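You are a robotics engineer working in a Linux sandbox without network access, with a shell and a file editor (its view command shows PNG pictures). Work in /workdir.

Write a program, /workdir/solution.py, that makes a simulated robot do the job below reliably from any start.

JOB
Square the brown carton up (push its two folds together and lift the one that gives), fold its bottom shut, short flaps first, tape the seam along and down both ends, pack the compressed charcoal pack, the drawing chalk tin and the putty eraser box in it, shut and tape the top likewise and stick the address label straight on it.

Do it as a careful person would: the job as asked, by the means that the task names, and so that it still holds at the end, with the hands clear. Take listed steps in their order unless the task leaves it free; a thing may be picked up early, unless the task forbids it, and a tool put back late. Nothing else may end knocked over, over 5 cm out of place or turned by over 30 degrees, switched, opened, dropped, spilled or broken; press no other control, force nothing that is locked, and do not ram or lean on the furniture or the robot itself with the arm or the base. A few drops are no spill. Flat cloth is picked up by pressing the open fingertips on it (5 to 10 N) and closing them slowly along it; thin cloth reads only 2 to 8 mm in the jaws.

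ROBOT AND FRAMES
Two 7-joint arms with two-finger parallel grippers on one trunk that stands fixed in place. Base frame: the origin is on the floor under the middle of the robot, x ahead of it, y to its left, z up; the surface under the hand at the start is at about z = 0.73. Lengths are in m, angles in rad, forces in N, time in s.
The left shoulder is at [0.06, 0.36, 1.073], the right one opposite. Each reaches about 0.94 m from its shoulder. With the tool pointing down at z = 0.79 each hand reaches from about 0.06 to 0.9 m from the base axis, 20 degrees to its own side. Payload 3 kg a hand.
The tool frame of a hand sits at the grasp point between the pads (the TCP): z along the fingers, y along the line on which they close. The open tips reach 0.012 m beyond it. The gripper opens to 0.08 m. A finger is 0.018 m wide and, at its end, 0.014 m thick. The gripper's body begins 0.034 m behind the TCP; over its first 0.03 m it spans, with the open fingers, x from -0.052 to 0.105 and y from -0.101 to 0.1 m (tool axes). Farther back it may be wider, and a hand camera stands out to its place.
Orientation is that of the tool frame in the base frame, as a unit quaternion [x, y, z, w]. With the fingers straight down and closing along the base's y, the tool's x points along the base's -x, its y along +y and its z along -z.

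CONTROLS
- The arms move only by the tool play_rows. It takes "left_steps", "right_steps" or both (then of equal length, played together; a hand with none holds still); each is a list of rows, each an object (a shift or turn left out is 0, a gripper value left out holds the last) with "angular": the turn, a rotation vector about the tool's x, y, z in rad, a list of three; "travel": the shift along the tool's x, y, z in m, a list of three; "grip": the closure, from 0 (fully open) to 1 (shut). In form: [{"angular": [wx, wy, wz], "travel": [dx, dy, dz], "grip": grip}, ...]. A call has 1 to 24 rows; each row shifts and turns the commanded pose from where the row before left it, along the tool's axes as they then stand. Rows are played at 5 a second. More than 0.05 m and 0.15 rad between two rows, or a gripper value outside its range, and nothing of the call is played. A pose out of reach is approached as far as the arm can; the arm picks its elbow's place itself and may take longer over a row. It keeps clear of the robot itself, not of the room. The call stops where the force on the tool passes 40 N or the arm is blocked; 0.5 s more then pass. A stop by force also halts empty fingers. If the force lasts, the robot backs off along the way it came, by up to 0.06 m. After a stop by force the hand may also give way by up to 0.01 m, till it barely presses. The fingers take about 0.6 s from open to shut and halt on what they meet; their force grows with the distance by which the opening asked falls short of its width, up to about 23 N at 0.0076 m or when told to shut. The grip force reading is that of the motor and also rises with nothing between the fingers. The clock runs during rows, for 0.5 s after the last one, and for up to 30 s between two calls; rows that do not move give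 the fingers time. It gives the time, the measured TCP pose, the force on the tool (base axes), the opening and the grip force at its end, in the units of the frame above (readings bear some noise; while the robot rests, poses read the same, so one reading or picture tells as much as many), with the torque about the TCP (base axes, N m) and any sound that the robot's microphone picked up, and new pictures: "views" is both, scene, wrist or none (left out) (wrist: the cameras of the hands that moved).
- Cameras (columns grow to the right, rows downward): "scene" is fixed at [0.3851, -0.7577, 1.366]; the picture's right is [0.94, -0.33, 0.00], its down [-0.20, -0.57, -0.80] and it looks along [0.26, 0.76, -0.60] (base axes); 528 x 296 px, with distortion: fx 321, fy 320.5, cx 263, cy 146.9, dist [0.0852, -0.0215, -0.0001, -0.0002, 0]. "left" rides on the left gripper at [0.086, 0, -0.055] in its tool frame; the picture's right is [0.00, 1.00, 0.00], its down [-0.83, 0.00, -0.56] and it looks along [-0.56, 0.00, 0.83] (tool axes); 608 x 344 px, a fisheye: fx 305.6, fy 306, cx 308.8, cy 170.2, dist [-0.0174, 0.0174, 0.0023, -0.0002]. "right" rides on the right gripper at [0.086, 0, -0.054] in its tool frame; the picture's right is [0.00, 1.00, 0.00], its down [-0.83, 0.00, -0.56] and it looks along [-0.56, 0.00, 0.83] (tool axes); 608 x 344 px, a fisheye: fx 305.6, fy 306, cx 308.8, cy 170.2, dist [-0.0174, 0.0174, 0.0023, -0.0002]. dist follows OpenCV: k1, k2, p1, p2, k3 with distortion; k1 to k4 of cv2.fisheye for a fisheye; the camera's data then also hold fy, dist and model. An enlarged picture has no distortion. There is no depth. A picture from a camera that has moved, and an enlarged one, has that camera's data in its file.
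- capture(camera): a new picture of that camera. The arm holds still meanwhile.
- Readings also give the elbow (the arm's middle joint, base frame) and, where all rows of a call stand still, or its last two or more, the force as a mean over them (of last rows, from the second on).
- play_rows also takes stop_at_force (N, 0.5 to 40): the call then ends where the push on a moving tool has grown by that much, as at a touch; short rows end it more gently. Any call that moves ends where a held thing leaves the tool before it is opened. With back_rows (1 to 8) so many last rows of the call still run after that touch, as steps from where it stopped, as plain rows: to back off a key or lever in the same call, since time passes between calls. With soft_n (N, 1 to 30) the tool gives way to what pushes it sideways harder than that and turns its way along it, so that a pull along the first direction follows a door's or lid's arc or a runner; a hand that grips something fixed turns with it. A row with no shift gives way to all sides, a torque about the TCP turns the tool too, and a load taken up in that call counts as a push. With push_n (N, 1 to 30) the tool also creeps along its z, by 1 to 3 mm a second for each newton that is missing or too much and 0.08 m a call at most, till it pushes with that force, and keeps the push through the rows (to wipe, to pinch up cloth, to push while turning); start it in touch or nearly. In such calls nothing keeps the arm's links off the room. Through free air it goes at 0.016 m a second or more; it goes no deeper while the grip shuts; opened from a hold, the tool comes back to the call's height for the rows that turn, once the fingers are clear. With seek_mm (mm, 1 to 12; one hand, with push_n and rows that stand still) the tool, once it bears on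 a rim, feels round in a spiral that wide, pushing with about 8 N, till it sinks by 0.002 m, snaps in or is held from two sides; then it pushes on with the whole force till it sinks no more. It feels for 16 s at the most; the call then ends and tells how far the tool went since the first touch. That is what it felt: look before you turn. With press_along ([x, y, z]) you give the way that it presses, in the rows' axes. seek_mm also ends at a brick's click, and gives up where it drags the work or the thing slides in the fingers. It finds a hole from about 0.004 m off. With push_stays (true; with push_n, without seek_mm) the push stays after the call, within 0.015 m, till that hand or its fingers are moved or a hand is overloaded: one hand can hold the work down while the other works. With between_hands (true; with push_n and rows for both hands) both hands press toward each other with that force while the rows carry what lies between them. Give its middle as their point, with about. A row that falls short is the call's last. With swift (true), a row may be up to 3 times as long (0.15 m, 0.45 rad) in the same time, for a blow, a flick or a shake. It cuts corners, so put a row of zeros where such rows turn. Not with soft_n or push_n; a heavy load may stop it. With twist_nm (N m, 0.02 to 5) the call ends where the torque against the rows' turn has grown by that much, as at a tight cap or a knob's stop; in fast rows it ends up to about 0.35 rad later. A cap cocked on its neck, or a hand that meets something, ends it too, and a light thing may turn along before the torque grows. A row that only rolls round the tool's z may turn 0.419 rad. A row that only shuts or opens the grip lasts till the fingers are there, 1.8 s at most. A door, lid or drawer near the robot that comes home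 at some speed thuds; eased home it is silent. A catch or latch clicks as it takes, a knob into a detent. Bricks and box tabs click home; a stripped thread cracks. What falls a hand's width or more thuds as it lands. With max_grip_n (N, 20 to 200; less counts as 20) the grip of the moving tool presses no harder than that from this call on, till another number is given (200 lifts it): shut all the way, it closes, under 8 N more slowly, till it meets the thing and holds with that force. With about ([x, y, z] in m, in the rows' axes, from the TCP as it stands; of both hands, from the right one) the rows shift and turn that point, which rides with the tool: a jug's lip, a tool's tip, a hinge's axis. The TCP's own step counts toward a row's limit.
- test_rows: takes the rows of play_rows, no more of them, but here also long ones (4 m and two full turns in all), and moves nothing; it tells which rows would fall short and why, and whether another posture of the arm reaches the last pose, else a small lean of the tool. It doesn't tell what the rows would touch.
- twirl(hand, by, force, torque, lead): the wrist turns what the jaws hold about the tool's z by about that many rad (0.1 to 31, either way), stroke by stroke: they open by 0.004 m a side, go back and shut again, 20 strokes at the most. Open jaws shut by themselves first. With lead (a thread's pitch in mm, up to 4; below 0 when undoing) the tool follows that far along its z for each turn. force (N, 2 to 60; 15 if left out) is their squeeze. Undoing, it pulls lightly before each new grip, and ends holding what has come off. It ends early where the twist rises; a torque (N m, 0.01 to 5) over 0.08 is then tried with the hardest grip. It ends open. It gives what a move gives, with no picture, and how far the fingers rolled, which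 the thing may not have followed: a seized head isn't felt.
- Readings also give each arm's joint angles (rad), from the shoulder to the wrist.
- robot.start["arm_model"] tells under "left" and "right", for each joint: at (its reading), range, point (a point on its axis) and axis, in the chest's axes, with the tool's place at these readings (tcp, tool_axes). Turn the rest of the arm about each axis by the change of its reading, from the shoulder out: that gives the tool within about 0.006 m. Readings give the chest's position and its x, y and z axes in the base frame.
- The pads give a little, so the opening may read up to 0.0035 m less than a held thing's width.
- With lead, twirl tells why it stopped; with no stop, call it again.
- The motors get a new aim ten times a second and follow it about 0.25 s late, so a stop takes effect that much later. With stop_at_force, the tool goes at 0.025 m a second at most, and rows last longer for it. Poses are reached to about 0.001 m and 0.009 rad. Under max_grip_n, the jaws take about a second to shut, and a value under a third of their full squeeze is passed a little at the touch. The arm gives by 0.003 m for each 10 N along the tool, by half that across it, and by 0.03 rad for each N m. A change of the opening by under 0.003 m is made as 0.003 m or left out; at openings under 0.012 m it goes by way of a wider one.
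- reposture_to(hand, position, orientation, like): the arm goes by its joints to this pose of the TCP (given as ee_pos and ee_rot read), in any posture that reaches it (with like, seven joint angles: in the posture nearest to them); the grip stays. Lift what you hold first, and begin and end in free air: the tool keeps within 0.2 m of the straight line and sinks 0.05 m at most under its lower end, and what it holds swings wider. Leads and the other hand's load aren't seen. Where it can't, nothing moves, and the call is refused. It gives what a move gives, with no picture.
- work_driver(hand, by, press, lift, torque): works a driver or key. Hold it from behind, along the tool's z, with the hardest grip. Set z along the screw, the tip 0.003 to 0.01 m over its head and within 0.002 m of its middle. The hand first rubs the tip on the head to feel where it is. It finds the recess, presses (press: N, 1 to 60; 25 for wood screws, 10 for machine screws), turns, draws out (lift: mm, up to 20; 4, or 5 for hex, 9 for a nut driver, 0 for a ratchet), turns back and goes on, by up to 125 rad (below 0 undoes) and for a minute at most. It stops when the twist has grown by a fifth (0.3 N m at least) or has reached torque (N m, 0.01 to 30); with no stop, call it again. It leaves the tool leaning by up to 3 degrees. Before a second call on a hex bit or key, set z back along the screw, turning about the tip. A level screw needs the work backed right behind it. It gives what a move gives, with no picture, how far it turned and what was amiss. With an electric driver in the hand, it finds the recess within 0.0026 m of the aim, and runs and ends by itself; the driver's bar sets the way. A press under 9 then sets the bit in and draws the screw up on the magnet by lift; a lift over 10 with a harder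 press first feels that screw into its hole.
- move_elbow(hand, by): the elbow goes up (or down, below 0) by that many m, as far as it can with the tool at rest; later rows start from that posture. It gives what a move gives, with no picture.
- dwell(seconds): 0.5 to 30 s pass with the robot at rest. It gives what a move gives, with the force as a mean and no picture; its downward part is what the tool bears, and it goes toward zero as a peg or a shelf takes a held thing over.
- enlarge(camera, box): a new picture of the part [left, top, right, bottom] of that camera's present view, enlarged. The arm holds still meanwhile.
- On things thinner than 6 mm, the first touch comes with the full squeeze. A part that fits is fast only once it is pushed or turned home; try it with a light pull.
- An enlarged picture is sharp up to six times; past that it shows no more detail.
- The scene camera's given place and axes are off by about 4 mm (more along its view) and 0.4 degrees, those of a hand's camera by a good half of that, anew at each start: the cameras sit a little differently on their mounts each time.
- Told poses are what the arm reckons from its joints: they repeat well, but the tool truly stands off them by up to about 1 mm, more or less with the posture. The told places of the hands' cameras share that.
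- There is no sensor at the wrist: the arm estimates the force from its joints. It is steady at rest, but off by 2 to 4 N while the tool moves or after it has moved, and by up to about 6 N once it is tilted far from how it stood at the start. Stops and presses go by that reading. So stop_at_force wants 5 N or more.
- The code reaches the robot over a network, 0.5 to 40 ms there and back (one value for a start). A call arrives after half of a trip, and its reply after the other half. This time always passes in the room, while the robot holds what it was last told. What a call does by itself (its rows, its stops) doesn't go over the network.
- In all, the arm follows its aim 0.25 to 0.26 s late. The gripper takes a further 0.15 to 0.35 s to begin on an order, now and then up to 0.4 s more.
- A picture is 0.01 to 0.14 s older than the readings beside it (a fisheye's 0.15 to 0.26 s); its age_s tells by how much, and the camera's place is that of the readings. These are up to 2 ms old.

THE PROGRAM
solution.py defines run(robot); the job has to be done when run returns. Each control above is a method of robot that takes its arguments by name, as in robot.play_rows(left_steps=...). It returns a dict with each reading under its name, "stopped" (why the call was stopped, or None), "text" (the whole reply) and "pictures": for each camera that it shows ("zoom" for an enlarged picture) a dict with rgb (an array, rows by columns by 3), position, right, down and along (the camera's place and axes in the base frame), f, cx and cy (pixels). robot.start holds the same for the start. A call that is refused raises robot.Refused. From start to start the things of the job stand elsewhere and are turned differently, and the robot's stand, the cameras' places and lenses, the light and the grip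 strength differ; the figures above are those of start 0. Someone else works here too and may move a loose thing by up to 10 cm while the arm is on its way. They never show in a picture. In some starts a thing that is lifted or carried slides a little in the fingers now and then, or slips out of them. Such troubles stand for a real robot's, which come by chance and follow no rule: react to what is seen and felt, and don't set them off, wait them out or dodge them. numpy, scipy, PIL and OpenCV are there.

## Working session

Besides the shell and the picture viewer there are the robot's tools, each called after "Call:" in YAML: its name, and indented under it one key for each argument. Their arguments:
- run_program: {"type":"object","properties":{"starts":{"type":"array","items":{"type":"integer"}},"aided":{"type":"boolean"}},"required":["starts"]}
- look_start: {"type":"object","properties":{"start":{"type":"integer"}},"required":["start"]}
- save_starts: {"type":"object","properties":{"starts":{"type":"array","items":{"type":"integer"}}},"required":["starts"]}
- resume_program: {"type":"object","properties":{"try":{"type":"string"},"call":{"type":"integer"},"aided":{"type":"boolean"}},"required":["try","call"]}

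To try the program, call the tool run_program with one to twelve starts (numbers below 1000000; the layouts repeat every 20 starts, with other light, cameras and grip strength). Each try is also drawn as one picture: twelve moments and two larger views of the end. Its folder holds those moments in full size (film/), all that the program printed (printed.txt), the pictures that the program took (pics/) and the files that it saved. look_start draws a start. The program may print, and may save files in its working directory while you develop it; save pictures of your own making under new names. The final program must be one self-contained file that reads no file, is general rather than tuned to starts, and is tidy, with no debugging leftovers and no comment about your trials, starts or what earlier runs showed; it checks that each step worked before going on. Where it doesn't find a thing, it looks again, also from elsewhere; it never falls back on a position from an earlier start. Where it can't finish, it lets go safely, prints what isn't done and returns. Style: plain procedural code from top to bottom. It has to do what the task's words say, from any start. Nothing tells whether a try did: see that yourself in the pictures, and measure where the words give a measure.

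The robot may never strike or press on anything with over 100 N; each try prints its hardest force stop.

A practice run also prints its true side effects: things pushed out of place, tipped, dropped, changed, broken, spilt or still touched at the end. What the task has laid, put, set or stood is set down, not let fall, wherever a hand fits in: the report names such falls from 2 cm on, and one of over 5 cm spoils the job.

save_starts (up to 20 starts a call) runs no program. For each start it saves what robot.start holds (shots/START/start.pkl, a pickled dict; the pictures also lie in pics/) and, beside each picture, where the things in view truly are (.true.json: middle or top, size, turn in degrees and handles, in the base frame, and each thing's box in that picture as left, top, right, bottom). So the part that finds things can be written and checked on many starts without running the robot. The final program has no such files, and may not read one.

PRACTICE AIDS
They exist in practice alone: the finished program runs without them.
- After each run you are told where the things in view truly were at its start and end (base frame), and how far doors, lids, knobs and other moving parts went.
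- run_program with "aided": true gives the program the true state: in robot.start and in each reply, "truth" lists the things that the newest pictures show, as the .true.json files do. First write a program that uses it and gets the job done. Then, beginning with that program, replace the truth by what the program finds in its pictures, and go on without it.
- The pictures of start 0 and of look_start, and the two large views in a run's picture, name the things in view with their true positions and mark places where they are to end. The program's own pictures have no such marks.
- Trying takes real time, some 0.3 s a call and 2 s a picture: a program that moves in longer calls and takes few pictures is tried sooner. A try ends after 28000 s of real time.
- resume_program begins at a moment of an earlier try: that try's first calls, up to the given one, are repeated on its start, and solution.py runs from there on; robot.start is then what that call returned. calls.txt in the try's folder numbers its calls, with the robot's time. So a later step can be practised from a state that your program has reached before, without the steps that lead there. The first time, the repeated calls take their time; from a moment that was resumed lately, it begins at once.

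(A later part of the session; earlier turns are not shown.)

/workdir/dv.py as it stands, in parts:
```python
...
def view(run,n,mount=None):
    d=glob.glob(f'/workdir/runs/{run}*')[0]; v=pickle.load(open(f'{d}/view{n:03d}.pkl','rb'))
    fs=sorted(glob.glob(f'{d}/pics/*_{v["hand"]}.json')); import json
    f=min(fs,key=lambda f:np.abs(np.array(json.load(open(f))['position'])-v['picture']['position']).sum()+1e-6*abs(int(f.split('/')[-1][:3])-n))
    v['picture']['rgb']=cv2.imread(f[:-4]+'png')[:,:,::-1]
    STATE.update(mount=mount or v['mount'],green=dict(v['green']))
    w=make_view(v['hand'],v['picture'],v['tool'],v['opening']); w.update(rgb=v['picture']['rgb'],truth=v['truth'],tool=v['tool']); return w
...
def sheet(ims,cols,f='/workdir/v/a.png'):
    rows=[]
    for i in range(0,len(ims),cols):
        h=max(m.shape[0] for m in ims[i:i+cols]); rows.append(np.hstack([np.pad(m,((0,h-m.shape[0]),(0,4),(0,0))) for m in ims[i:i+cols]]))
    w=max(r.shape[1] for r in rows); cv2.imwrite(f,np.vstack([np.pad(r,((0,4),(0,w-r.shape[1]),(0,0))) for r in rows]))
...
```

Call:
run_program:
  starts: [213,202,208,219,201,216]
  aided: true

```text
start 213: the program ran to its end; ended at 773 s after 320 calls; force stops 0; side effects: none; picture: runs/119_start213/film.png
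truly, at the start (base frame, m): brown carton middle [0.54, -0.111, 0.732], turned -78.0 degrees; compressed charcoal pack middle [0.543, 0.183, 0.76], turned -83.0 degrees; brown carton inside top [0.502, -0.12, 0.813], turned -78.0 degrees; drawing chalk tin middle [0.452, 0.187, 0.759], turned -83.0 degrees; putty eraser box middle [0.476, 0.074, 0.765], turned 7.0 degrees; address label middle [0.684, 0.141, 0.805], turned -97.0 degrees; order board middle [0.502, 0.148, 0.746], turned -83.0 degrees; label feeder middle [0.709, 0.138, 0.767], turned -97.0 degrees; brown carton back wall middle [0.575, -0.267, 0.741], turned to 178.0 degrees (shut 90.0, open 0.0); brown carton back top flap middle [0.659, -0.249, 0.741], turned to 0.0 degrees (shut 90.0, open 0.0); brown carton back bottom flap middle [0.49, -0.286, 0.741], turned to 0.0 degrees (shut 90.0, open 0.0); brown carton right bottom flap middle [0.501, -0.314, 0.735], turned to -0.0 degrees (shut 90.0, open 0.0); brown carton left wall middle [0.534, -0.082, 0.738], turned to 2.0 degrees (shut 90.0, open 0.0); brown carton left top flap middle [0.614, -0.064, 0.738], turned to 0.0 degrees (shut 90.0, open 0.0); brown carton front top flap middle [0.625, -0.092, 0.732], turned to 0.0 degrees (shut 90.0, open 0.0); brown carton left bottom flap middle [0.453, -0.099, 0.738], turned to 0.0 degrees (shut 90.0, open 0.0)
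truly, at the end (base frame, m): brown carton middle [0.558, -0.513, 0.856], turned 1.0 degrees; compressed charcoal pack middle [0.543, 0.183, 0.76], turned -83.0 degrees; drawing chalk tin middle [0.452, 0.187, 0.759], turned -83.0 degrees; putty eraser box middle [0.476, 0.074, 0.765], turned 7.0 degrees; address label middle [0.684, 0.141, 0.805], turned -97.0 degrees; brown carton front bottom flap middle [0.558, -0.48, 0.926], turned to 53.3 degrees (shut 90.0, open 0.0); brown carton left bottom flap middle [0.489, -0.434, 0.898], turned to 89.8 degrees (shut 90.0, open 0.0); brown carton back bottom flap middle [0.562, -0.382, 0.926], turned to 53.3 degrees (shut 90.0, open 0.0); brown carton left wall middle [0.448, -0.433, 0.856], turned to 87.6 degrees (shut 90.0, open 0.0); brown carton right bottom flap middle [0.631, -0.428, 0.897], turned to 90.9 degrees (shut 90.0, open 0.0); brown carton back wall middle [0.561, -0.349, 0.856], turned to 92.4 degrees (shut 90.0, open 0.0); brown carton front top flap middle [0.558, -0.507, 0.77], turned to 8.1 degrees (shut 90.0, open 0.0); brown carton left top flap middle [0.448, -0.433, 0.774], turned to 0.6 degrees (shut 90.0, open 0.0); red tape gun middle [0.612, -0.548, 0.759], turned -170.0 degrees; order board middle [0.502, 0.148, 0.746], turned -83.0 degrees; brown carton right top flap middle [0.671, -0.428, 0.774], turned to 0.7 degrees (shut 90.0, open 0.0)
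truly, parts that move: brown carton back wall turns from 90 (shut) to 0 (open) degrees: 178 at the start, 45 to 178 on the way, 92.4 at the end; brown carton back top flap turns from 90 (shut) to 0 (open) degrees: 0 at the start, -1.7 to 18 on the way, 5.1 at the end; brown carton back bottom flap turns from 90 (shut) to 0 (open) degrees: 0 at the start, -2.4 to 90.3 on the way, 53.3 at the end; brown carton right bottom flap turns from 90 (shut) to 0 (open) degrees: -0 at the start, -0 to 152.7 on the way, 90.9 at the end; brown carton left wall turns from 90 (shut) to 0 (open) degrees: 2 at the start, 2 to 135 on the way, 87.6 at the end; brown carton left top flap turns from 90 (shut) to 0 (open) degrees: 0 at the start, 0 to 0.7 on the way, 0.6 at the end; brown carton front top flap turns from 90 (shut) to 0 (open) degrees: 0 at the start, 0 to 18.1 on the way, 8.1 at the end; brown carton left bottom flap turns from 90 (shut) to 0 (open) degrees: 0 at the start, 0 to 149.6 on the way, 89.8 at the end
[6 #141] ! plan {'gun': [31, 37, 0]}
[6 #147] ! dropped tape gun [ 0.79 -0.3   1.05]
[6 #148] Trouble: the tape gun slipped out of the jaws
[6 #228] ! dropped tape gun [ 0.76 -0.18  1.03]
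[6 #229] Trouble: the tape gun slipped out of the jaws
[6 #263] Trouble: the tape gun is not to be seen
[6 #281] Trouble: the tape gun is not to be seen
[6 #299] Trouble: the tape gun is not to be seen
[6 #317] Trouble: the tape gun is not to be seen
[6 #320] Not done: tape the bottom; lay the tape gun aside; turn the carton over; open the top; pack the charcoal pack; pack the chalk tin; pack the eraser box; fold the 
[6 #320] end #320 t773 cpu 187

start 202: the program ran to its end; ended at 662 s after 270 calls; force stops 0; side effects: parcel gun is still touched; picture: runs/119_start202/film.png
truly, at the start (base frame, m): brown carton middle [0.698, -0.082, 0.732], turned -92.0 degrees; compressed charcoal pack middle [0.607, 0.13, 0.76], turned 88.0 degrees; brown carton inside top [0.658, -0.081, 0.813], turned -92.0 degrees; drawing chalk tin middle [0.696, 0.112, 0.759], turned 88.0 degrees; putty eraser box middle [0.69, 0.227, 0.765], turned 178.0 degrees; address label middle [0.818, 0.122, 0.805], turned -85.0 degrees; brown carton back bottom flap middle [0.607, -0.24, 0.741], turned to 0.0 degrees (shut 90.0, open 0.0); brown carton right bottom flap middle [0.61, -0.27, 0.735], turned to -0.0 degrees (shut 90.0, open 0.0); order board middle [0.653, 0.158, 0.746], turned 88.0 degrees; brown carton front bottom flap middle [0.611, -0.08, 0.732], turned to 0.0 degrees (shut 90.0, open 0.0); brown carton back wall middle [0.693, -0.242, 0.741], turned to 178.0 degrees (shut 90.0, open 0.0); brown carton right wall middle [0.693, -0.273, 0.735], turned to 2.0 degrees (shut 90.0, open 0.0); brown carton left bottom flap middle [0.616, -0.05, 0.738], turned to 0.0 degrees (shut 90.0, open 0.0); brown carton left wall middle [0.699, -0.052,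 0.738], turned to 2.0 degrees (shut 90.0, open 0.0); brown carton back top flap middle [0.78, -0.245, 0.741], turned to 0.0 degrees (shut 90.0, open 0.0); brown carton right top flap middle [0.775, -0.275, 0.735], turned to -0.0 degrees (shut 90.0, open 0.0)
truly, at the end (base frame, m): brown carton middle [0.599, -0.499, 0.856], turned -2.0 degrees; compressed charcoal pack middle [0.607, 0.13, 0.76], turned 88.0 degrees; drawing chalk tin middle [0.696, 0.112, 0.759], turned 88.0 degrees; putty eraser box middle [0.69, 0.227, 0.765], turned 178.0 degrees; address label middle [0.818, 0.122, 0.805], turned -85.0 degrees; red tape gun middle [0.467, -0.609, 1.06], turned -180.0 degrees; brown carton front bottom flap middle [0.6, -0.467, 0.926], turned to 52.7 degrees (shut 90.0, open 0.0); brown carton left bottom flap middle [0.531, -0.415, 0.899], turned to 89.2 degrees (shut 90.0, open 0.0); brown carton left wall middle [0.49, -0.413, 0.856], turned to 90.2 degrees (shut 90.0, open 0.0); brown carton back bottom flap middle [0.603, -0.368, 0.926], turned to 53.2 degrees (shut 90.0, open 0.0); brown carton right bottom flap middle [0.673, -0.421, 0.9], turned to 87.5 degrees (shut 90.0, open 0.0); brown carton front top flap middle [0.599, -0.494, 0.77], turned to 7.5 degrees (shut 90.0, open 0.0); brown carton left top flap middle [0.49, -0.413, 0.774], turned to -0.0 degrees (shut 90.0, open 0.0); brown carton back wall middle [0.605, -0.336, 0.856], turned to 89.8 degrees (shut 90.0, open 0.0); order board middle [0.653, 0.158, 0.746], turned 88.0 degrees; brown carton back top flap middle [0.605, -0.335, 0.77], turned to -0.3 degrees (shut 90.0, open 0.0)
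truly, parts that move: brown carton back bottom flap turns from 90 (shut) to 0 (open) degrees: 0 at the start, -2.3 to 90 on the way, 53.2 at the end; brown carton right bottom flap turns from 90 (shut) to 0 (open) degrees: -0 at the start, -0 to 149.2 on the way, 87.5 at the end; brown carton front bottom flap turns from 90 (shut) to 0 (open) degrees: 0 at the start, 0 to 89.2 on the way, 52.7 at the end; brown carton back wall turns from 90 (shut) to 0 (open) degrees: 178 at the start, 45 to 178 on the way, 89.8 at the end; brown carton right wall turns from 90 (shut) to 0 (open) degrees: 2 at the start, 2 to 135 on the way, 90.2 at the end; brown carton left bottom flap turns from 90 (shut) to 0 (open) degrees: 0 at the start, 0 to 149 on the way, 89.2 at the end; brown carton left wall turns from 90 (shut) to 0 (open) degrees: 2 at the start, 2 to 135 on the way, 90.2 at the end; brown carton back top flap turns from 90 (shut) to 0 (open) degrees: 0 at the start, -1.6 to 1.3 on the way, -0.3 at the end
[2 #64] Trouble: the carton is not seen as it should be
[6 #158] ! plan {'gun': [34, 21, 0]}
[6 #164] ! dropped tape gun [ 0.79 -0.16  1.03]
[6 #165] Trouble: the tape gun slipped out of the jaws
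[6 #182] Trouble: the tape gun is not to be seen
[6 #198] Trouble: the tape gun is not to be seen
[6 #234] Trouble: the tape gun slipped out of the jaws
[6 #251] Trouble: the tape gun is not to be seen
[6 #267] Trouble: the tape gun is not to be seen
[6 #270] Not done: tape the bottom; lay the tape gun aside; turn the carton over; open the top; pack the charcoal pack; pack the chalk tin; pack the eraser box; fold the 
[6 #270] end #270 t662 cpu 186

start 208: the program ran to its end; ended at 426 s after 209 calls; force stops 0; side effects: none; picture: runs/119_start208/film.png
truly, at the start (base frame, m): brown carton middle [0.643, -0.155, 0.732], turned -90.0 degrees; compressed charcoal pack middle [0.654, 0.12, 0.76], turned -95.0 degrees; brown carton inside top [0.603, -0.155, 0.813], turned -90.0 degrees; drawing chalk tin middle [0.565, 0.142, 0.759], turned -95.0 degrees; putty eraser box middle [0.566, 0.027, 0.765], turned -5.0 degrees; address label middle [0.775, 0.032, 0.805], turned -104.0 degrees; order board middle [0.606, 0.094, 0.746], turned -95.0 degrees; brown carton back bottom flap middle [0.557, -0.315, 0.741], turned to 0.0 degrees (shut 90.0, open 0.0); brown carton back wall middle [0.643, -0.315, 0.741], turned to 178.0 degrees (shut 90.0, open 0.0); label feeder middle [0.8, 0.026, 0.767], turned -104.0 degrees; brown carton back top flap middle [0.729, -0.315, 0.741], turned to 0.0 degrees (shut 90.0, open 0.0); brown carton front bottom flap middle [0.557, -0.155, 0.732], turned to 0.0 degrees (shut 90.0, open 0.0); brown carton left bottom flap middle [0.561, -0.125, 0.738], turned to 0.0 degrees (shut 90.0, open 0.0); brown carton left wall middle [0.643, -0.125, 0.738], turned to 2.0 degrees (shut 90.0, open 0.0); brown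 carton front top flap middle [0.729, -0.155, 0.732], turned to 0.0 degrees (shut 90.0, open 0.0); brown carton left top flap middle [0.725, -0.125, 0.738], turned to 0.0 degrees (shut 90.0, open 0.0)
truly, at the end (base frame, m): brown carton middle [0.616, -0.316, 0.856], turned 0.0 degrees; compressed charcoal pack middle [0.654, 0.12, 0.76], turned -95.0 degrees; brown carton inside top [0.616, -0.235, 0.896], turned 0.0 degrees; drawing chalk tin middle [0.565, 0.142, 0.759], turned -95.0 degrees; putty eraser box middle [0.566, 0.027, 0.765], turned -5.0 degrees; address label middle [0.775, 0.032, 0.805], turned -104.0 degrees; brown carton front bottom flap middle [0.616, -0.284, 0.926], turned to 53.3 degrees (shut 90.0, open 0.0); order board middle [0.606, 0.094, 0.746], turned -95.0 degrees; brown carton left bottom flap middle [0.547, -0.236, 0.898], turned to 89.9 degrees (shut 90.0, open 0.0); brown carton back bottom flap middle [0.62, -0.185, 0.926], turned to 53.2 degrees (shut 90.0, open 0.0); brown carton left wall middle [0.506, -0.234, 0.856], turned to 88.4 degrees (shut 90.0, open 0.0); brown carton back wall middle [0.62, -0.153, 0.856], turned to 91.6 degrees (shut 90.0, open 0.0); brown carton front top flap middle [0.616, -0.316, 0.77], turned to 0.8 degrees (shut 90.0, open 0.0); brown carton right bottom flap middle [0.689, -0.234, 0.899], turned to 88.5 degrees (shut 90.0, open 0.0)
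truly, parts that move: brown carton back bottom flap turns from 90 (shut) to 0 (open) degrees: 0 at the start, -2.4 to 90.2 on the way, 53.2 at the end; brown carton back wall turns from 90 (shut) to 0 (open) degrees: 178 at the start, 45 to 178 on the way, 91.6 at the end; brown carton back top flap turns from 90 (shut) to 0 (open) degrees: 0 at the start, -0.2 to 1.3 on the way, 1.2 at the end; brown carton front bottom flap turns from 90 (shut) to 0 (open) degrees: 0 at the start, -0.1 to 90.2 on the way, 53.3 at the end; brown carton left bottom flap turns from 90 (shut) to 0 (open) degrees: 0 at the start, 0 to 151.2 on the way, 89.9 at the end; brown carton left wall turns from 90 (shut) to 0 (open) degrees: 2 at the start, 2 to 135 on the way, 88.4 at the end; brown carton front top flap turns from 90 (shut) to 0 (open) degrees: 0 at the start, 0 to 1.1 on the way, 0.8 at the end; brown carton left top flap turns from 90 (shut) to 0 (open) degrees: 0 at the start, 0 to 0 on the way, -0 at the end
[6 #139] ! plan {'gun': [32, 19, 0]}
[6 #145] ! dropped tape gun [ 0.77 -0.27  1.06]
[6 #146] Trouble: the tape gun slipped out of the jaws
[6 #164] Trouble: a pose is out of reach
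[6 #178] Trouble: a pose is out of reach
[6 #192] Trouble: a pose is out of reach
[6 #206] Trouble: a pose is out of reach
[6 #209] Not done: tape the bottom; lay the tape gun aside; turn the carton over; open the top; pack the charcoal pack; pack the chalk tin; pack the eraser box; fold the 
[6 #209] end #209 t426 cpu 50

start 219: the program ran to its end; ended at 481 s after 218 calls; force stops 0; side effects: parcel gun on the floor; picture: runs/119_start219/film.png
truly, at the start (base frame, m): brown carton middle [0.646, -0.05, 0.732], turned -98.0 degrees; compressed charcoal pack middle [0.65, 0.236, 0.76], turned -93.0 degrees; brown carton inside top [0.607, -0.045, 0.813], turned -98.0 degrees; drawing chalk tin middle [0.561, 0.256, 0.759], turned -93.0 degrees; putty eraser box middle [0.564, 0.141, 0.765], turned -3.0 degrees; address label middle [0.762, 0.181, 0.805], turned -85.0 degrees; order board middle [0.604, 0.208, 0.746], turned -93.0 degrees; brown carton back wall middle [0.625, -0.208, 0.741], turned to 178.0 degrees (shut 90.0, open 0.0); brown carton back bottom flap middle [0.539, -0.197, 0.741], turned to 0.0 degrees (shut 90.0, open 0.0); brown carton right wall middle [0.621, -0.238, 0.735], turned to 2.0 degrees (shut 90.0, open 0.0); brown carton right bottom flap middle [0.539, -0.227, 0.735], turned to -0.0 degrees (shut 90.0, open 0.0); brown carton back top flap middle [0.71, -0.22, 0.741], turned to 0.0 degrees (shut 90.0, open 0.0); brown carton left wall middle [0.65, -0.02, 0.738], turned to 2.0 degrees (shut 90.0, open 0.0); brown carton front bottom flap middle [0.56, -0.038, 0.732], turned to 0.0 degrees (shut 90.0, open 0.0); brown carton left bottom flap middle [0.568, -0.009, 0.738], turned to 0.0 degrees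 (shut 90.0, open 0.0); label feeder middle [0.788, 0.183, 0.767], turned -85.0 degrees
truly, at the end (base frame, m): brown carton middle [0.614, -0.252, 0.856], turned 0.0 degrees; compressed charcoal pack middle [0.65, 0.236, 0.76], turned -93.0 degrees; brown carton inside top [0.614, -0.17, 0.896], turned 0.0 degrees; drawing chalk tin middle [0.561, 0.256, 0.759], turned -93.0 degrees; putty eraser box middle [0.564, 0.141, 0.765], turned -3.0 degrees; address label middle [0.762, 0.181, 0.805], turned -85.0 degrees; brown carton back bottom flap middle [0.617, -0.121, 0.927], turned to 53.1 degrees (shut 90.0, open 0.0); brown carton back wall middle [0.617, -0.088, 0.856], turned to 91.1 degrees (shut 90.0, open 0.0); order board middle [0.604, 0.208, 0.746], turned -93.0 degrees; brown carton left bottom flap middle [0.544, -0.171, 0.9], turned to 88.2 degrees (shut 90.0, open 0.0); brown carton left wall middle [0.503, -0.17, 0.856], turned to 88.9 degrees (shut 90.0, open 0.0); brown carton front bottom flap middle [0.614, -0.22, 0.927], turned to 53.1 degrees (shut 90.0, open 0.0); brown carton back top flap middle [0.617, -0.089, 0.77], turned to 0.8 degrees (shut 90.0, open 0.0); brown carton right bottom flap middle [0.687, -0.17, 0.898], turned to 89.7 degrees (shut 90.0, open 0.0)
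truly, parts that move: brown carton back wall turns from 90 (shut) to 0 (open) degrees: 178 at the start, 45 to 178 on the way, 91.1 at the end; brown carton back bottom flap turns from 90 (shut) to 0 (open) degrees: 0 at the start, -2.3 to 90 on the way, 53.1 at the end; brown carton right wall turns from 90 (shut) to 0 (open) degrees: 2 at the start, 2 to 135 on the way, 88.9 at the end; brown carton right bottom flap turns from 90 (shut) to 0 (open) degrees: -0 at the start, -0 to 148.9 on the way, 89.7 at the end; brown carton back top flap turns from 90 (shut) to 0 (open) degrees: 0 at the start, 0 to 1.1 on the way, 0.8 at the end; brown carton left wall turns from 90 (shut) to 0 (open) degrees: 2 at the start, 2 to 135 on the way, 88.9 at the end; brown carton front bottom flap turns from 90 (shut) to 0 (open) degrees: 0 at the start, -0.4 to 90 on the way, 53.1 at the end; brown carton left bottom flap turns from 90 (shut) to 0 (open) degrees: 0 at the start, 0 to 147.1 on the way, 88.2 at the end
[6 #142] ! plan {'gun': [36, 36, 0]}
[6 #148] ! dropped tape gun [ 0.75 -0.16  1.03]
[6 #149] Trouble: the tape gun slipped out of the jaws
[6 #167] Trouble: the tape gun is not to be seen
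[6 #183] Trouble: the tape gun is not to be seen
[6 #199] Trouble: the tape gun is not to be seen
[6 #215] Trouble: the tape gun is not to be seen
[6 #218] Not done: tape the bottom; lay the tape gun aside; turn the carton over; open the top; pack the charcoal pack; pack the chalk tin; pack the eraser box; fold the 
[6 #218] end #218 t481 cpu 121

start 201: the program ran to its end; ended at 762 s after 352 calls; force stops 0; side effects: none; picture: runs/119_start201/film.png
truly, at the start (base frame, m): brown carton middle [0.594, -0.054, 0.732], turned -89.0 degrees; compressed charcoal pack middle [0.602, 0.25, 0.76], turned -99.0 degrees; brown carton inside top [0.554, -0.054, 0.813], turned -89.0 degrees; drawing chalk tin middle [0.515, 0.278, 0.759], turned -99.0 degrees; putty eraser box middle [0.508, 0.163, 0.765], turned -9.0 degrees; address label middle [0.739, 0.126, 0.805], turned -60.0 degrees; order board middle [0.553, 0.227, 0.746], turned -99.0 degrees; brown carton back bottom flap middle [0.509, -0.215, 0.741], turned to 0.0 degrees (shut 90.0, open 0.0); brown carton back wall middle [0.596, -0.214, 0.741], turned to 178.0 degrees (shut 90.0, open 0.0); brown carton right bottom flap middle [0.514, -0.245, 0.735], turned to -0.0 degrees (shut 90.0, open 0.0); brown carton right wall middle [0.596, -0.244, 0.735], turned to 2.0 degrees (shut 90.0, open 0.0); brown carton front bottom flap middle [0.507, -0.055, 0.732], turned to 0.0 degrees (shut 90.0, open 0.0); brown carton left bottom flap middle [0.511, -0.025, 0.738], turned to 0.0 degrees (shut 90.0, open 0.0); brown carton back top flap middle [0.682, -0.213, 0.741], turned to 0.0 degrees (shut 90.0, open 0.0); brown carton left wall middle [0.593, -0.024, 0.738], turned to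 2.0 degrees (shut 90.0, open 0.0); brown carton front top flap middle [0.68, -0.053, 0.732], turned to 0.0 degrees (shut 90.0, open 0.0)
truly, at the end (base frame, m): brown carton middle [0.618, -0.243, 0.856], turned 2.0 degrees; compressed charcoal pack middle [0.602, 0.25, 0.76], turned -99.0 degrees; brown carton inside top [0.615, -0.162, 0.896], turned 2.0 degrees; drawing chalk tin middle [0.515, 0.278, 0.759], turned -99.0 degrees; putty eraser box middle [0.508, 0.163, 0.765], turned -9.0 degrees; address label middle [0.739, 0.126, 0.805], turned -60.0 degrees; red tape gun middle [0.612, -0.665, 0.759], turned 0.0 degrees; brown carton left bottom flap middle [0.547, -0.165, 0.897], turned to 90.4 degrees (shut 90.0, open 0.0); brown carton back bottom flap middle [0.62, -0.12, 0.901], turned to 90.3 degrees (shut 90.0, open 0.0); brown carton left wall middle [0.507, -0.165, 0.856], turned to 87.6 degrees (shut 90.0, open 0.0); brown carton back wall middle [0.619, -0.08, 0.856], turned to 92.4 degrees (shut 90.0, open 0.0); brown carton front bottom flap middle [0.617, -0.203, 0.902], turned to 90.2 degrees (shut 90.0, open 0.0); brown carton left top flap middle [0.507, -0.165, 0.774], turned to 0.7 degrees (shut 90.0, open 0.0); brown carton back top flap middle [0.619, -0.085, 0.77], turned to 7.9 degrees (shut 90.0, open 0.0); brown carton right wall middle [0.73, -0.158, 0.856], turned to 87.6 degrees (shut 90.0, open 0.0)
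truly, parts that move: brown carton back bottom flap turns from 90 (shut) to 0 (open) degrees: 0 at the start, -2.4 to 90.3 on the way, 90.3 at the end; brown carton back wall turns from 90 (shut) to 0 (open) degrees: 178 at the start, 45 to 178 on the way, 92.4 at the end; brown carton right bottom flap turns from 90 (shut) to 0 (open) degrees: -0 at the start, -0 to 152.6 on the way, 91.6 at the end; brown carton right wall turns from 90 (shut) to 0 (open) degrees: 2 at the start, 2 to 135 on the way, 87.6 at the end; brown carton front bottom flap turns from 90 (shut) to 0 (open) degrees: 0 at the start, 0 to 90.3 on the way, 90.2 at the end; brown carton left bottom flap turns from 90 (shut) to 0 (open) degrees: 0 at the start, 0 to 150.7 on the way, 90.4 at the end; brown carton back top flap turns from 90 (shut) to 0 (open) degrees: 0 at the start, -1.4 to 18 on the way, 7.9 at the end; brown carton left wall turns from 90 (shut) to 0 (open) degrees: 2 at the start, 2 to 135 on the way, 87.6 at the end
[6 #142] ! plan {'gun': [31, 32, 0]}
[6 #148] ! dropped tape gun [ 0.78 -0.21  1.06]
[6 #149] Trouble: the tape gun slipped out of the jaws
[6 #229] ! dropped tape gun [ 0.77 -0.16  1.06]
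[6 #230] Trouble: the tape gun slipped out of the jaws
[8 #352] end #352 t762 cpu 81

start 216: the program ran to its end; ended at 751 s after 359 calls; force stops 0; side effects: none; picture: runs/119_start216/film.png
truly, at the start (base frame, m): brown carton middle [0.644, -0.19, 0.732], turned -71.0 degrees; compressed charcoal pack middle [0.647, 0.13, 0.76], turned -87.0 degrees; brown carton inside top [0.606, -0.203, 0.813], turned -71.0 degrees; drawing chalk tin middle [0.556, 0.14, 0.759], turned -87.0 degrees; putty eraser box middle [0.573, 0.025, 0.765], turned 3.0 degrees; address label middle [0.771, 0.109, 0.805], turned -105.0 degrees; order board middle [0.604, 0.097, 0.746], turned -87.0 degrees; brown carton left bottom flap middle [0.556, -0.189, 0.738], turned to 0.0 degrees (shut 90.0, open 0.0); brown carton front bottom flap middle [0.562, -0.219, 0.732], turned to 0.0 degrees (shut 90.0, open 0.0); brown carton back bottom flap middle [0.616, -0.37, 0.741], turned to 0.0 degrees (shut 90.0, open 0.0); brown carton left wall middle [0.633, -0.162, 0.738], turned to 2.0 degrees (shut 90.0, open 0.0); brown carton right bottom flap middle [0.629, -0.397, 0.735], turned to -0.0 degrees (shut 90.0, open 0.0); brown carton back wall middle [0.697, -0.341, 0.741], turned to 178.0 degrees (shut 90.0, open 0.0); label feeder middle [0.797, 0.102, 0.767], turned -105.0 degrees; brown carton left top flap middle [0.711, -0.134, 0.738], turned to 0.0 degrees (shut 90.0, open 0.0); brown carton front top flap middle [0.725, -0.161, 0.732], turned to 0.0 degrees (shut 90.0, open 0.0)
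truly, at the end (base frame, m): brown carton middle [0.619, -0.304, 0.856], turned 2.0 degrees; compressed charcoal pack middle [0.647, 0.13, 0.76], turned -87.0 degrees; brown carton inside top [0.617, -0.222, 0.896], turned 2.0 degrees; drawing chalk tin middle [0.556, 0.14, 0.759], turned -87.0 degrees; putty eraser box middle [0.573, 0.025, 0.765], turned 3.0 degrees; address label middle [0.771, 0.109, 0.805], turned -105.0 degrees; red tape gun middle [0.663, -0.758, 0.759], turned 0.0 degrees; brown carton left bottom flap middle [0.549, -0.226, 0.898], turned to 90.0 degrees (shut 90.0, open 0.0); brown carton back bottom flap middle [0.622, -0.181, 0.902], turned to 90.3 degrees (shut 90.0, open 0.0); brown carton left wall middle [0.508, -0.225, 0.856], turned to 87.6 degrees (shut 90.0, open 0.0); brown carton back wall middle [0.621, -0.14, 0.856], turned to 92.4 degrees (shut 90.0, open 0.0); brown carton front bottom flap middle [0.618, -0.263, 0.902], turned to 90.2 degrees (shut 90.0, open 0.0); brown carton right bottom flap middle [0.691, -0.219, 0.898], turned to 90.6 degrees (shut 90.0, open 0.0); brown carton left top flap middle [0.508, -0.225, 0.774], turned to -0.0 degrees (shut 90.0, open 0.0); brown carton back top flap middle [0.621, -0.145, 0.77], turned to 5.6 degrees (shut 90.0, open 0.0); brown carton right wall middle [0.732, -0.219, 0.856], turned to 87.6 degrees (shut 90.0, open 0.0)
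truly, parts that move: brown carton left bottom flap turns from 90 (shut) to 0 (open) degrees: 0 at the start, 0 to 149.3 on the way, 90 at the end; brown carton front bottom flap turns from 90 (shut) to 0 (open) degrees: 0 at the start, 0 to 90.3 on the way, 90.2 at the end; brown carton back bottom flap turns from 90 (shut) to 0 (open) degrees: 0 at the start, -2.4 to 90.3 on the way, 90.3 at the end; brown carton left wall turns from 90 (shut) to 0 (open) degrees: 2 at the start, 2 to 135 on the way, 87.6 at the end; brown carton right bottom flap turns from 90 (shut) to 0 (open) degrees: -0 at the start, -0 to 151.6 on the way, 90.6 at the end; brown carton back wall turns from 90 (shut) to 0 (open) degrees: 178 at the start, 45 to 178 on the way, 92.4 at the end; brown carton left top flap turns from 90 (shut) to 0 (open) degrees: 0 at the start, 0 to 0 on the way, -0 at the end; brown carton front top flap turns from 90 (shut) to 0 (open) degrees: 0 at the start, -1.6 to 9.3 on the way, 1 at the end
[6 #136] ! plan {'gun': [31, 30, 0]}
[6 #142] ! dropped tape gun [ 0.77 -0.26  1.05]
[6 #143] Trouble: the tape gun slipped out of the jaws
[6 #212] ! dropped tape gun [ 0.78 -0.3   1.05]
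[6 #213] Trouble: the tape gun slipped out of the jaws
[6 #293] Trouble: the tape gun has slid in the jaws
[8 #359] end #359 t751 cpu 59
```

```bash
cd /workdir && cat t30.py; for s in 213 202 208 219; do echo "== $s"; ls runs/119_start$s/view*.pkl | sed 's/.*view//; s/.pkl//' | awk '$1>140' | tr '\n' ' '; echo; done; ./lg 119_start208 145 166; grep -A22 "Trouble: the tape gun slipped" runs/119_start208/dbg.txt | cut -c1-150 | head -40
```

```text
from dv import *
import sys
ims=[]
for n in map(int,sys.argv[2:]):
    v=view(sys.argv[1],n); im=np.ascontiguousarray(v['rgb'][:,:,::-1]); ims.append(cv2.resize(im[20:300,110:510],None,fx=1.8,fy=1.8,interpolation=cv2.INTER_CUBIC))
sheet(ims,2)
== 213
142 154 155 159 161 168 169 173 186 195 196 201 210 211 215 219 223 236 237 241 250 251 256 259 261 263 268 269 274 277 279 281 286 287 292 295 297 299 304 305 310 313 315 317 
== 202
143 144 146 147 151 155 159 171 172 176 178 180 182 187 188 192 194 196 198 203 204 208 210 212 221 222 226 228 230 239 240 245 247 249 251 256 257 261 263 265 267 
== 208
152 153 157 159 161 169 170 174 176 183 184 188 190 197 198 202 204 
== 219
143 156 157 161 163 165 167 172 173 177 179 181 183 188 189 193 195 197 199 204 205 209 211 213 215 
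145 t266 dwel call:1754| L[0.5647,-0.2349,0.9196] F[-1.5,-0.4,11.5] o0.0632 R[0.7741,-0.2677,1.0558] F[0.3,3.8,1.6] o0.0359 | bbf=90 fbf=90 lbf=90 lw=89 rbf=90 c[0.622,-0.317,0.856] y0 t90 | 
146 t268 call:1748| R[0.7746,-0.2668,1.056] F[-0.1,3.8,1.8] o0.0000 | bbf=90 fbf=90 lbf=90 lw=89 rbf=90 c[0.622,-0.317,0.856] y0 t90 | 
147 t269 call:1748| L[0.5519,-0.2353,0.9569] F[0.3,-1.9,0.4] o0.0640 R[0.7752,-0.297,1.0649] F[-0.4,3.6,1.4] o0.0000 | bbf=54 fbf=54 lbf=90 lw=88 rbf=88 c[0.616,-0.317,0.856] y0 t90 | 
148 t270 call:1748| L[0.5519,-0.2354,1.0595] F[0.4,-0.6,1.1] o0.0638 | bbf=53 fbf=53 lbf=90 lw=88 rbf=88 c[0.616,-0.316,0.856] y0 t90 | 
149 t272 repo call:1748| L[0.4802,0.1606,1.1002] F[-0.2,-2.3,0.7] o0.0638 | bbf=53 fbf=53 lbf=90 lw=88 rbf=88 c[0.616,-0.316,0.856] y0 t90 | 
150 t277 call:1748| L[0.4799,0.1602,1.1001] F[-0.5,-0.9,1.8] o0.0638 R[0.4804,-0.5795,1.0997] F[0.0,0.5,-0.2] o0.0000 | bbf=53 fbf=53 lbf=90 lw=88 c[0.616,-0.316,0.856] y0 t90 | 
151 t280 call:1748| L[0.4718,-0.0824,1.1684] F[-0.8,0.0,1.0] o0.0638 R[0.47,-0.3848,1.1674] F[-0.4,2.1,-0.1] o0.0000 | bbf=53 fbf=53 lbf=90 lw=88 rbf=88 c[0.616,-0.316,0.856] y0 t90 | 
154 t282 repo call:1748| L[0.4803,0.1603,1.1001] F[-0.6,-0.8,0.7] o0.0638 | bbf=53 fbf=53 lbf=90 lw=88 rbf=88 c[0.616,-0.316,0.856] y0 t90 | 
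155 t284 call:1748| L[0.4798,0.1599,1.1002] F[-0.7,-1.0,0.1] o0.0638 | bbf=53 fbf=53 lbf=90 lw=88 rbf=88 c[0.616,-0.316,0.856] y0 t90 | 
156 t287 call:1748| R[0.6711,-0.3037,1.0583] F[-0.8,1.7,-0.7] o0.0000 | bbf=53 fbf=53 lbf=90 lw=88 rbf=88 c[0.616,-0.316,0.856] y0 t90 | 
158 t290 call:1748| R[0.7334,-0.3798,1.0747] F[0.3,1.9,-0.9] o0.0000 | bbf=53 fbf=53 lbf=90 lw=88 rbf=88 c[0.616,-0.316,0.856] y0 t90 | 
160 t300 call:1748| R[0.7542,-0.4971,1.1442] F[-0.5,1.3,-1.2] o0.0000 | bbf=53 fbf=53 lbf=90 rbf=88 c[0.616,-0.316,0.856] y0 t90 | 
162 t312 call:1748| R[0.9317,-0.4997,0.8294] F[-1.4,1.4,2.9] o0.0504 | bbf=53 fbf=53 rbf=88 c[0.616,-0.316,0.856] y0 t90 | 
163 t314 call:1748| R[0.932,-0.4996,0.8029] F[-2.2,5.4,14.0] o0.0510 | bbf=53 fbf=53 rbf=88 c[0.616,-0.316,0.856] y0 t90 | 
164 t316 call:1748| R[0.9305,-0.5965,0.8025] F[-1.0,5.8,14.7] o0.0512 | bbf=53 lbf=90 rbf=88 c[0.616,-0.316,0.856] y0 t90 | right hand out of reach,approached as far as the arm can: row 7 (row 7: the arm is stretched; short by 0.014 m and 0.0 rad)
165 t317 call:1748| L[0.4792,0.1596,1.1404] F[-1.9,-0.7,-0.7] o0.0638 R[0.9063,-0.5974,0.8234] F[-1.5,2.1,2.6] o0.0504 | bbf=53 fbf=53 rbf=88 c[0.616,-0.316,0.856] y0 t90 | 
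166 t318 repo call:1748| L[0.4798,0.16,1.0996] F[-1.9,-0.8,1.8] o0.0638 | bbf=53 fbf=53 lbf=90 rbf=88 c[0.616,-0.316,0.856] y0 t90 | 
Trouble: the tape gun slipped out of the jaws
  fit 152 brown stan q0.89 (0.616 -0.233 -0.1) [88 56 55 88 88] err -1.7 1.3 -0.1 bbf=53 fbf=53 lbf=90 lw=88 rbf=88
  fit 157 red gun_ q0.00 (0.775 -0.267 0.5) 
  fit 157 red gun_ q0.10 (0.778 -0.503 178.2) 
  fit 159 red gun_ q0.00 (0.775 -0.267 0.5) 
  fit 159 red gun_ q0.21 (0.880 -0.465 150.4) 
  fit 157 gun f q0.03 (0.778 -0.258 6.5) [0 2] 
  fit 157 gun f q0.43 (0.932 -0.501 111.8) [   3 -109] 
  fit 157 gun f q0.00 (0.778 -0.261 -5.2) [180   3] 
  fit 157 gun f q0.31 (0.930 -0.498 -132.5) [175 -91] 
  fit 157 gun f q0.03 (0.784 -0.246 -5.6) [-94 -44] 
  fit 157 gun f q0.35 (0.915 -0.497 166.9) [-88 -24] 
  fit 157 gun f q0.01 (0.789 -0.220 32.4) [-107  -17] 
  fit 157 gun f q0.20 (0.906 -0.492 -10.4) [-103   20] 
  fit 157 gun f q0.01 (0.760 -0.275 -13.7) [-90  44] 
  fit 157 gun f q0.24 (0.925 -0.479 -30.9) [-92  46] 
  fit 157 gun f q0.01 (0.794 -0.269 -0.4) [-89 195] 
  fit 157 gun f q0.13 (0.915 -0.487 163.3) [-85 173] 
  fit 161 red gun_ q0.19 (0.938 -0.500 176.3) err 3.9 17.9 -0.7 
  fit 161 red gun_ q0.49 (1.170 -0.513 -3.6) err 236.3 4.4 -0.6 
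  fit 159 gun f q0.30 (0.933 -0.501 120.5) [ 6 40] err -1.3 16.3 -56.5 bbf=53 fbf=53 lbf=90 rbf=88
  fit 159 gun f q0.45 (0.932 -0.501 13.5) [-1  1] err -2.0 17.0 16.5 bbf=53 fbf=53 lbf=90 rbf=88
  fit 159 gun f q0.78 (0.932 -0.500 119.4) [185 -58] err -1.6 17.6 -57.6 bbf=53 fbf=53 lbf=90 rbf=88
```

```bash
cd /workdir && cat > t32.py <<'EOF'
from dv import *
import sys
ims=[]
for a in sys.argv[1:]:
    r,n=a.split(':'); v=view(r,int(n)); im=np.ascontiguousarray(v['rgb'][:,:,::-1]); cv2.putText(im,a,(5,20),0,0.6,(0,255,255),1); ims.append(im)
sheet(ims,3)
EOF
python3 t32.py 119_start213:241 119_start213:256 119_start213:259 119_start202:176 119_start202:178 119_start202:208 119_start202:226 119_start202:228 119_start208:161 119_start219:161 119_start219:163 119_start219:167; cat dv.py | head -30
```

```text
import glob,pickle,sys,time
for f in ('a_head','b_shapes','c_robot','d_vision'): exec(open(f'/workdir/src/{f}.py').read())
np.set_printoptions(precision=4,suppress=True,linewidth=170)
def view(run,n,mount=None):
    d=glob.glob(f'/workdir/runs/{run}*')[0]; v=pickle.load(open(f'{d}/view{n:03d}.pkl','rb'))
    fs=sorted(glob.glob(f'{d}/pics/*_{v["hand"]}.json')); import json
    f=min(fs,key=lambda f:np.abs(np.array(json.load(open(f))['position'])-v['picture']['position']).sum()+1e-6*abs(int(f.split('/')[-1][:3])-n))
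    v['picture']['rgb']=cv2.imread(f[:-4]+'png')[:,:,::-1]
    STATE.update(mount=mount or v['mount'],green=dict(v['green']))
    w=make_view(v['hand'],v['picture'],v['tool'],v['opening']); w.update(rgb=v['picture']['rgb'],truth=v['truth'],tool=v['tool']); return w
def overlay(v,faces,z=1,crop=False,colour=None):
    im=np.ascontiguousarray(v['rgb'][:,:,::-1]) if colour is None else np.dstack([(np.nan_to_num(colour_map(v,colour),nan=0.4)*255).astype(np.uint8)]*3)
    im=cv2.resize(im,None,fx=z,fy=z,interpolation=cv2.INTER_CUBIC)
    e,s,o=outline(faces,v); P=(project(v,on_edges(faces,e,s))+0.5)*z-0.5
    for u in P: cv2.circle(im,tuple(int(round(a)) for a in u),1,(255,255,0),-1)
    if crop: a=np.maximum(P.min(0)-25,0).astype(int); b=(P.max(0)+25).astype(int); im=im[a[1]:b[1],a[0]:b[0]]
    return im
def sheet(ims,cols,f='/workdir/v/a.png'):
    rows=[]
    for i in range(0,len(ims),cols):
        h=max(m.shape[0] for m in ims[i:i+cols]); rows.append(np.hstack([np.pad(m,((0,h-m.shape[0]),(0,4),(0,0))) for m in ims[i:i+cols]]))
    w=max(r.shape[1] for r in rows); cv2.imwrite(f,np.vstack([np.pad(r,((0,4),(0,w-r.shape[1]),(0,0))) for r in rows]))
def load(s):
    import json,cam
    T={}
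    for f in sorted(glob.glob(f'/workdir/shots/{s}/pics/*.true.json')):
        t=json.load(open(f)); t=t['things'] if isinstance(t,dict) else t
        T.update({a['name']:a for a in t})
    st=cam.load(f'/workdir/shots/{s}/start.pkl'); STATE.update(mount={h:np.eye(4) for h in HANDS},green={}); V={}
    for h in HANDS:
```

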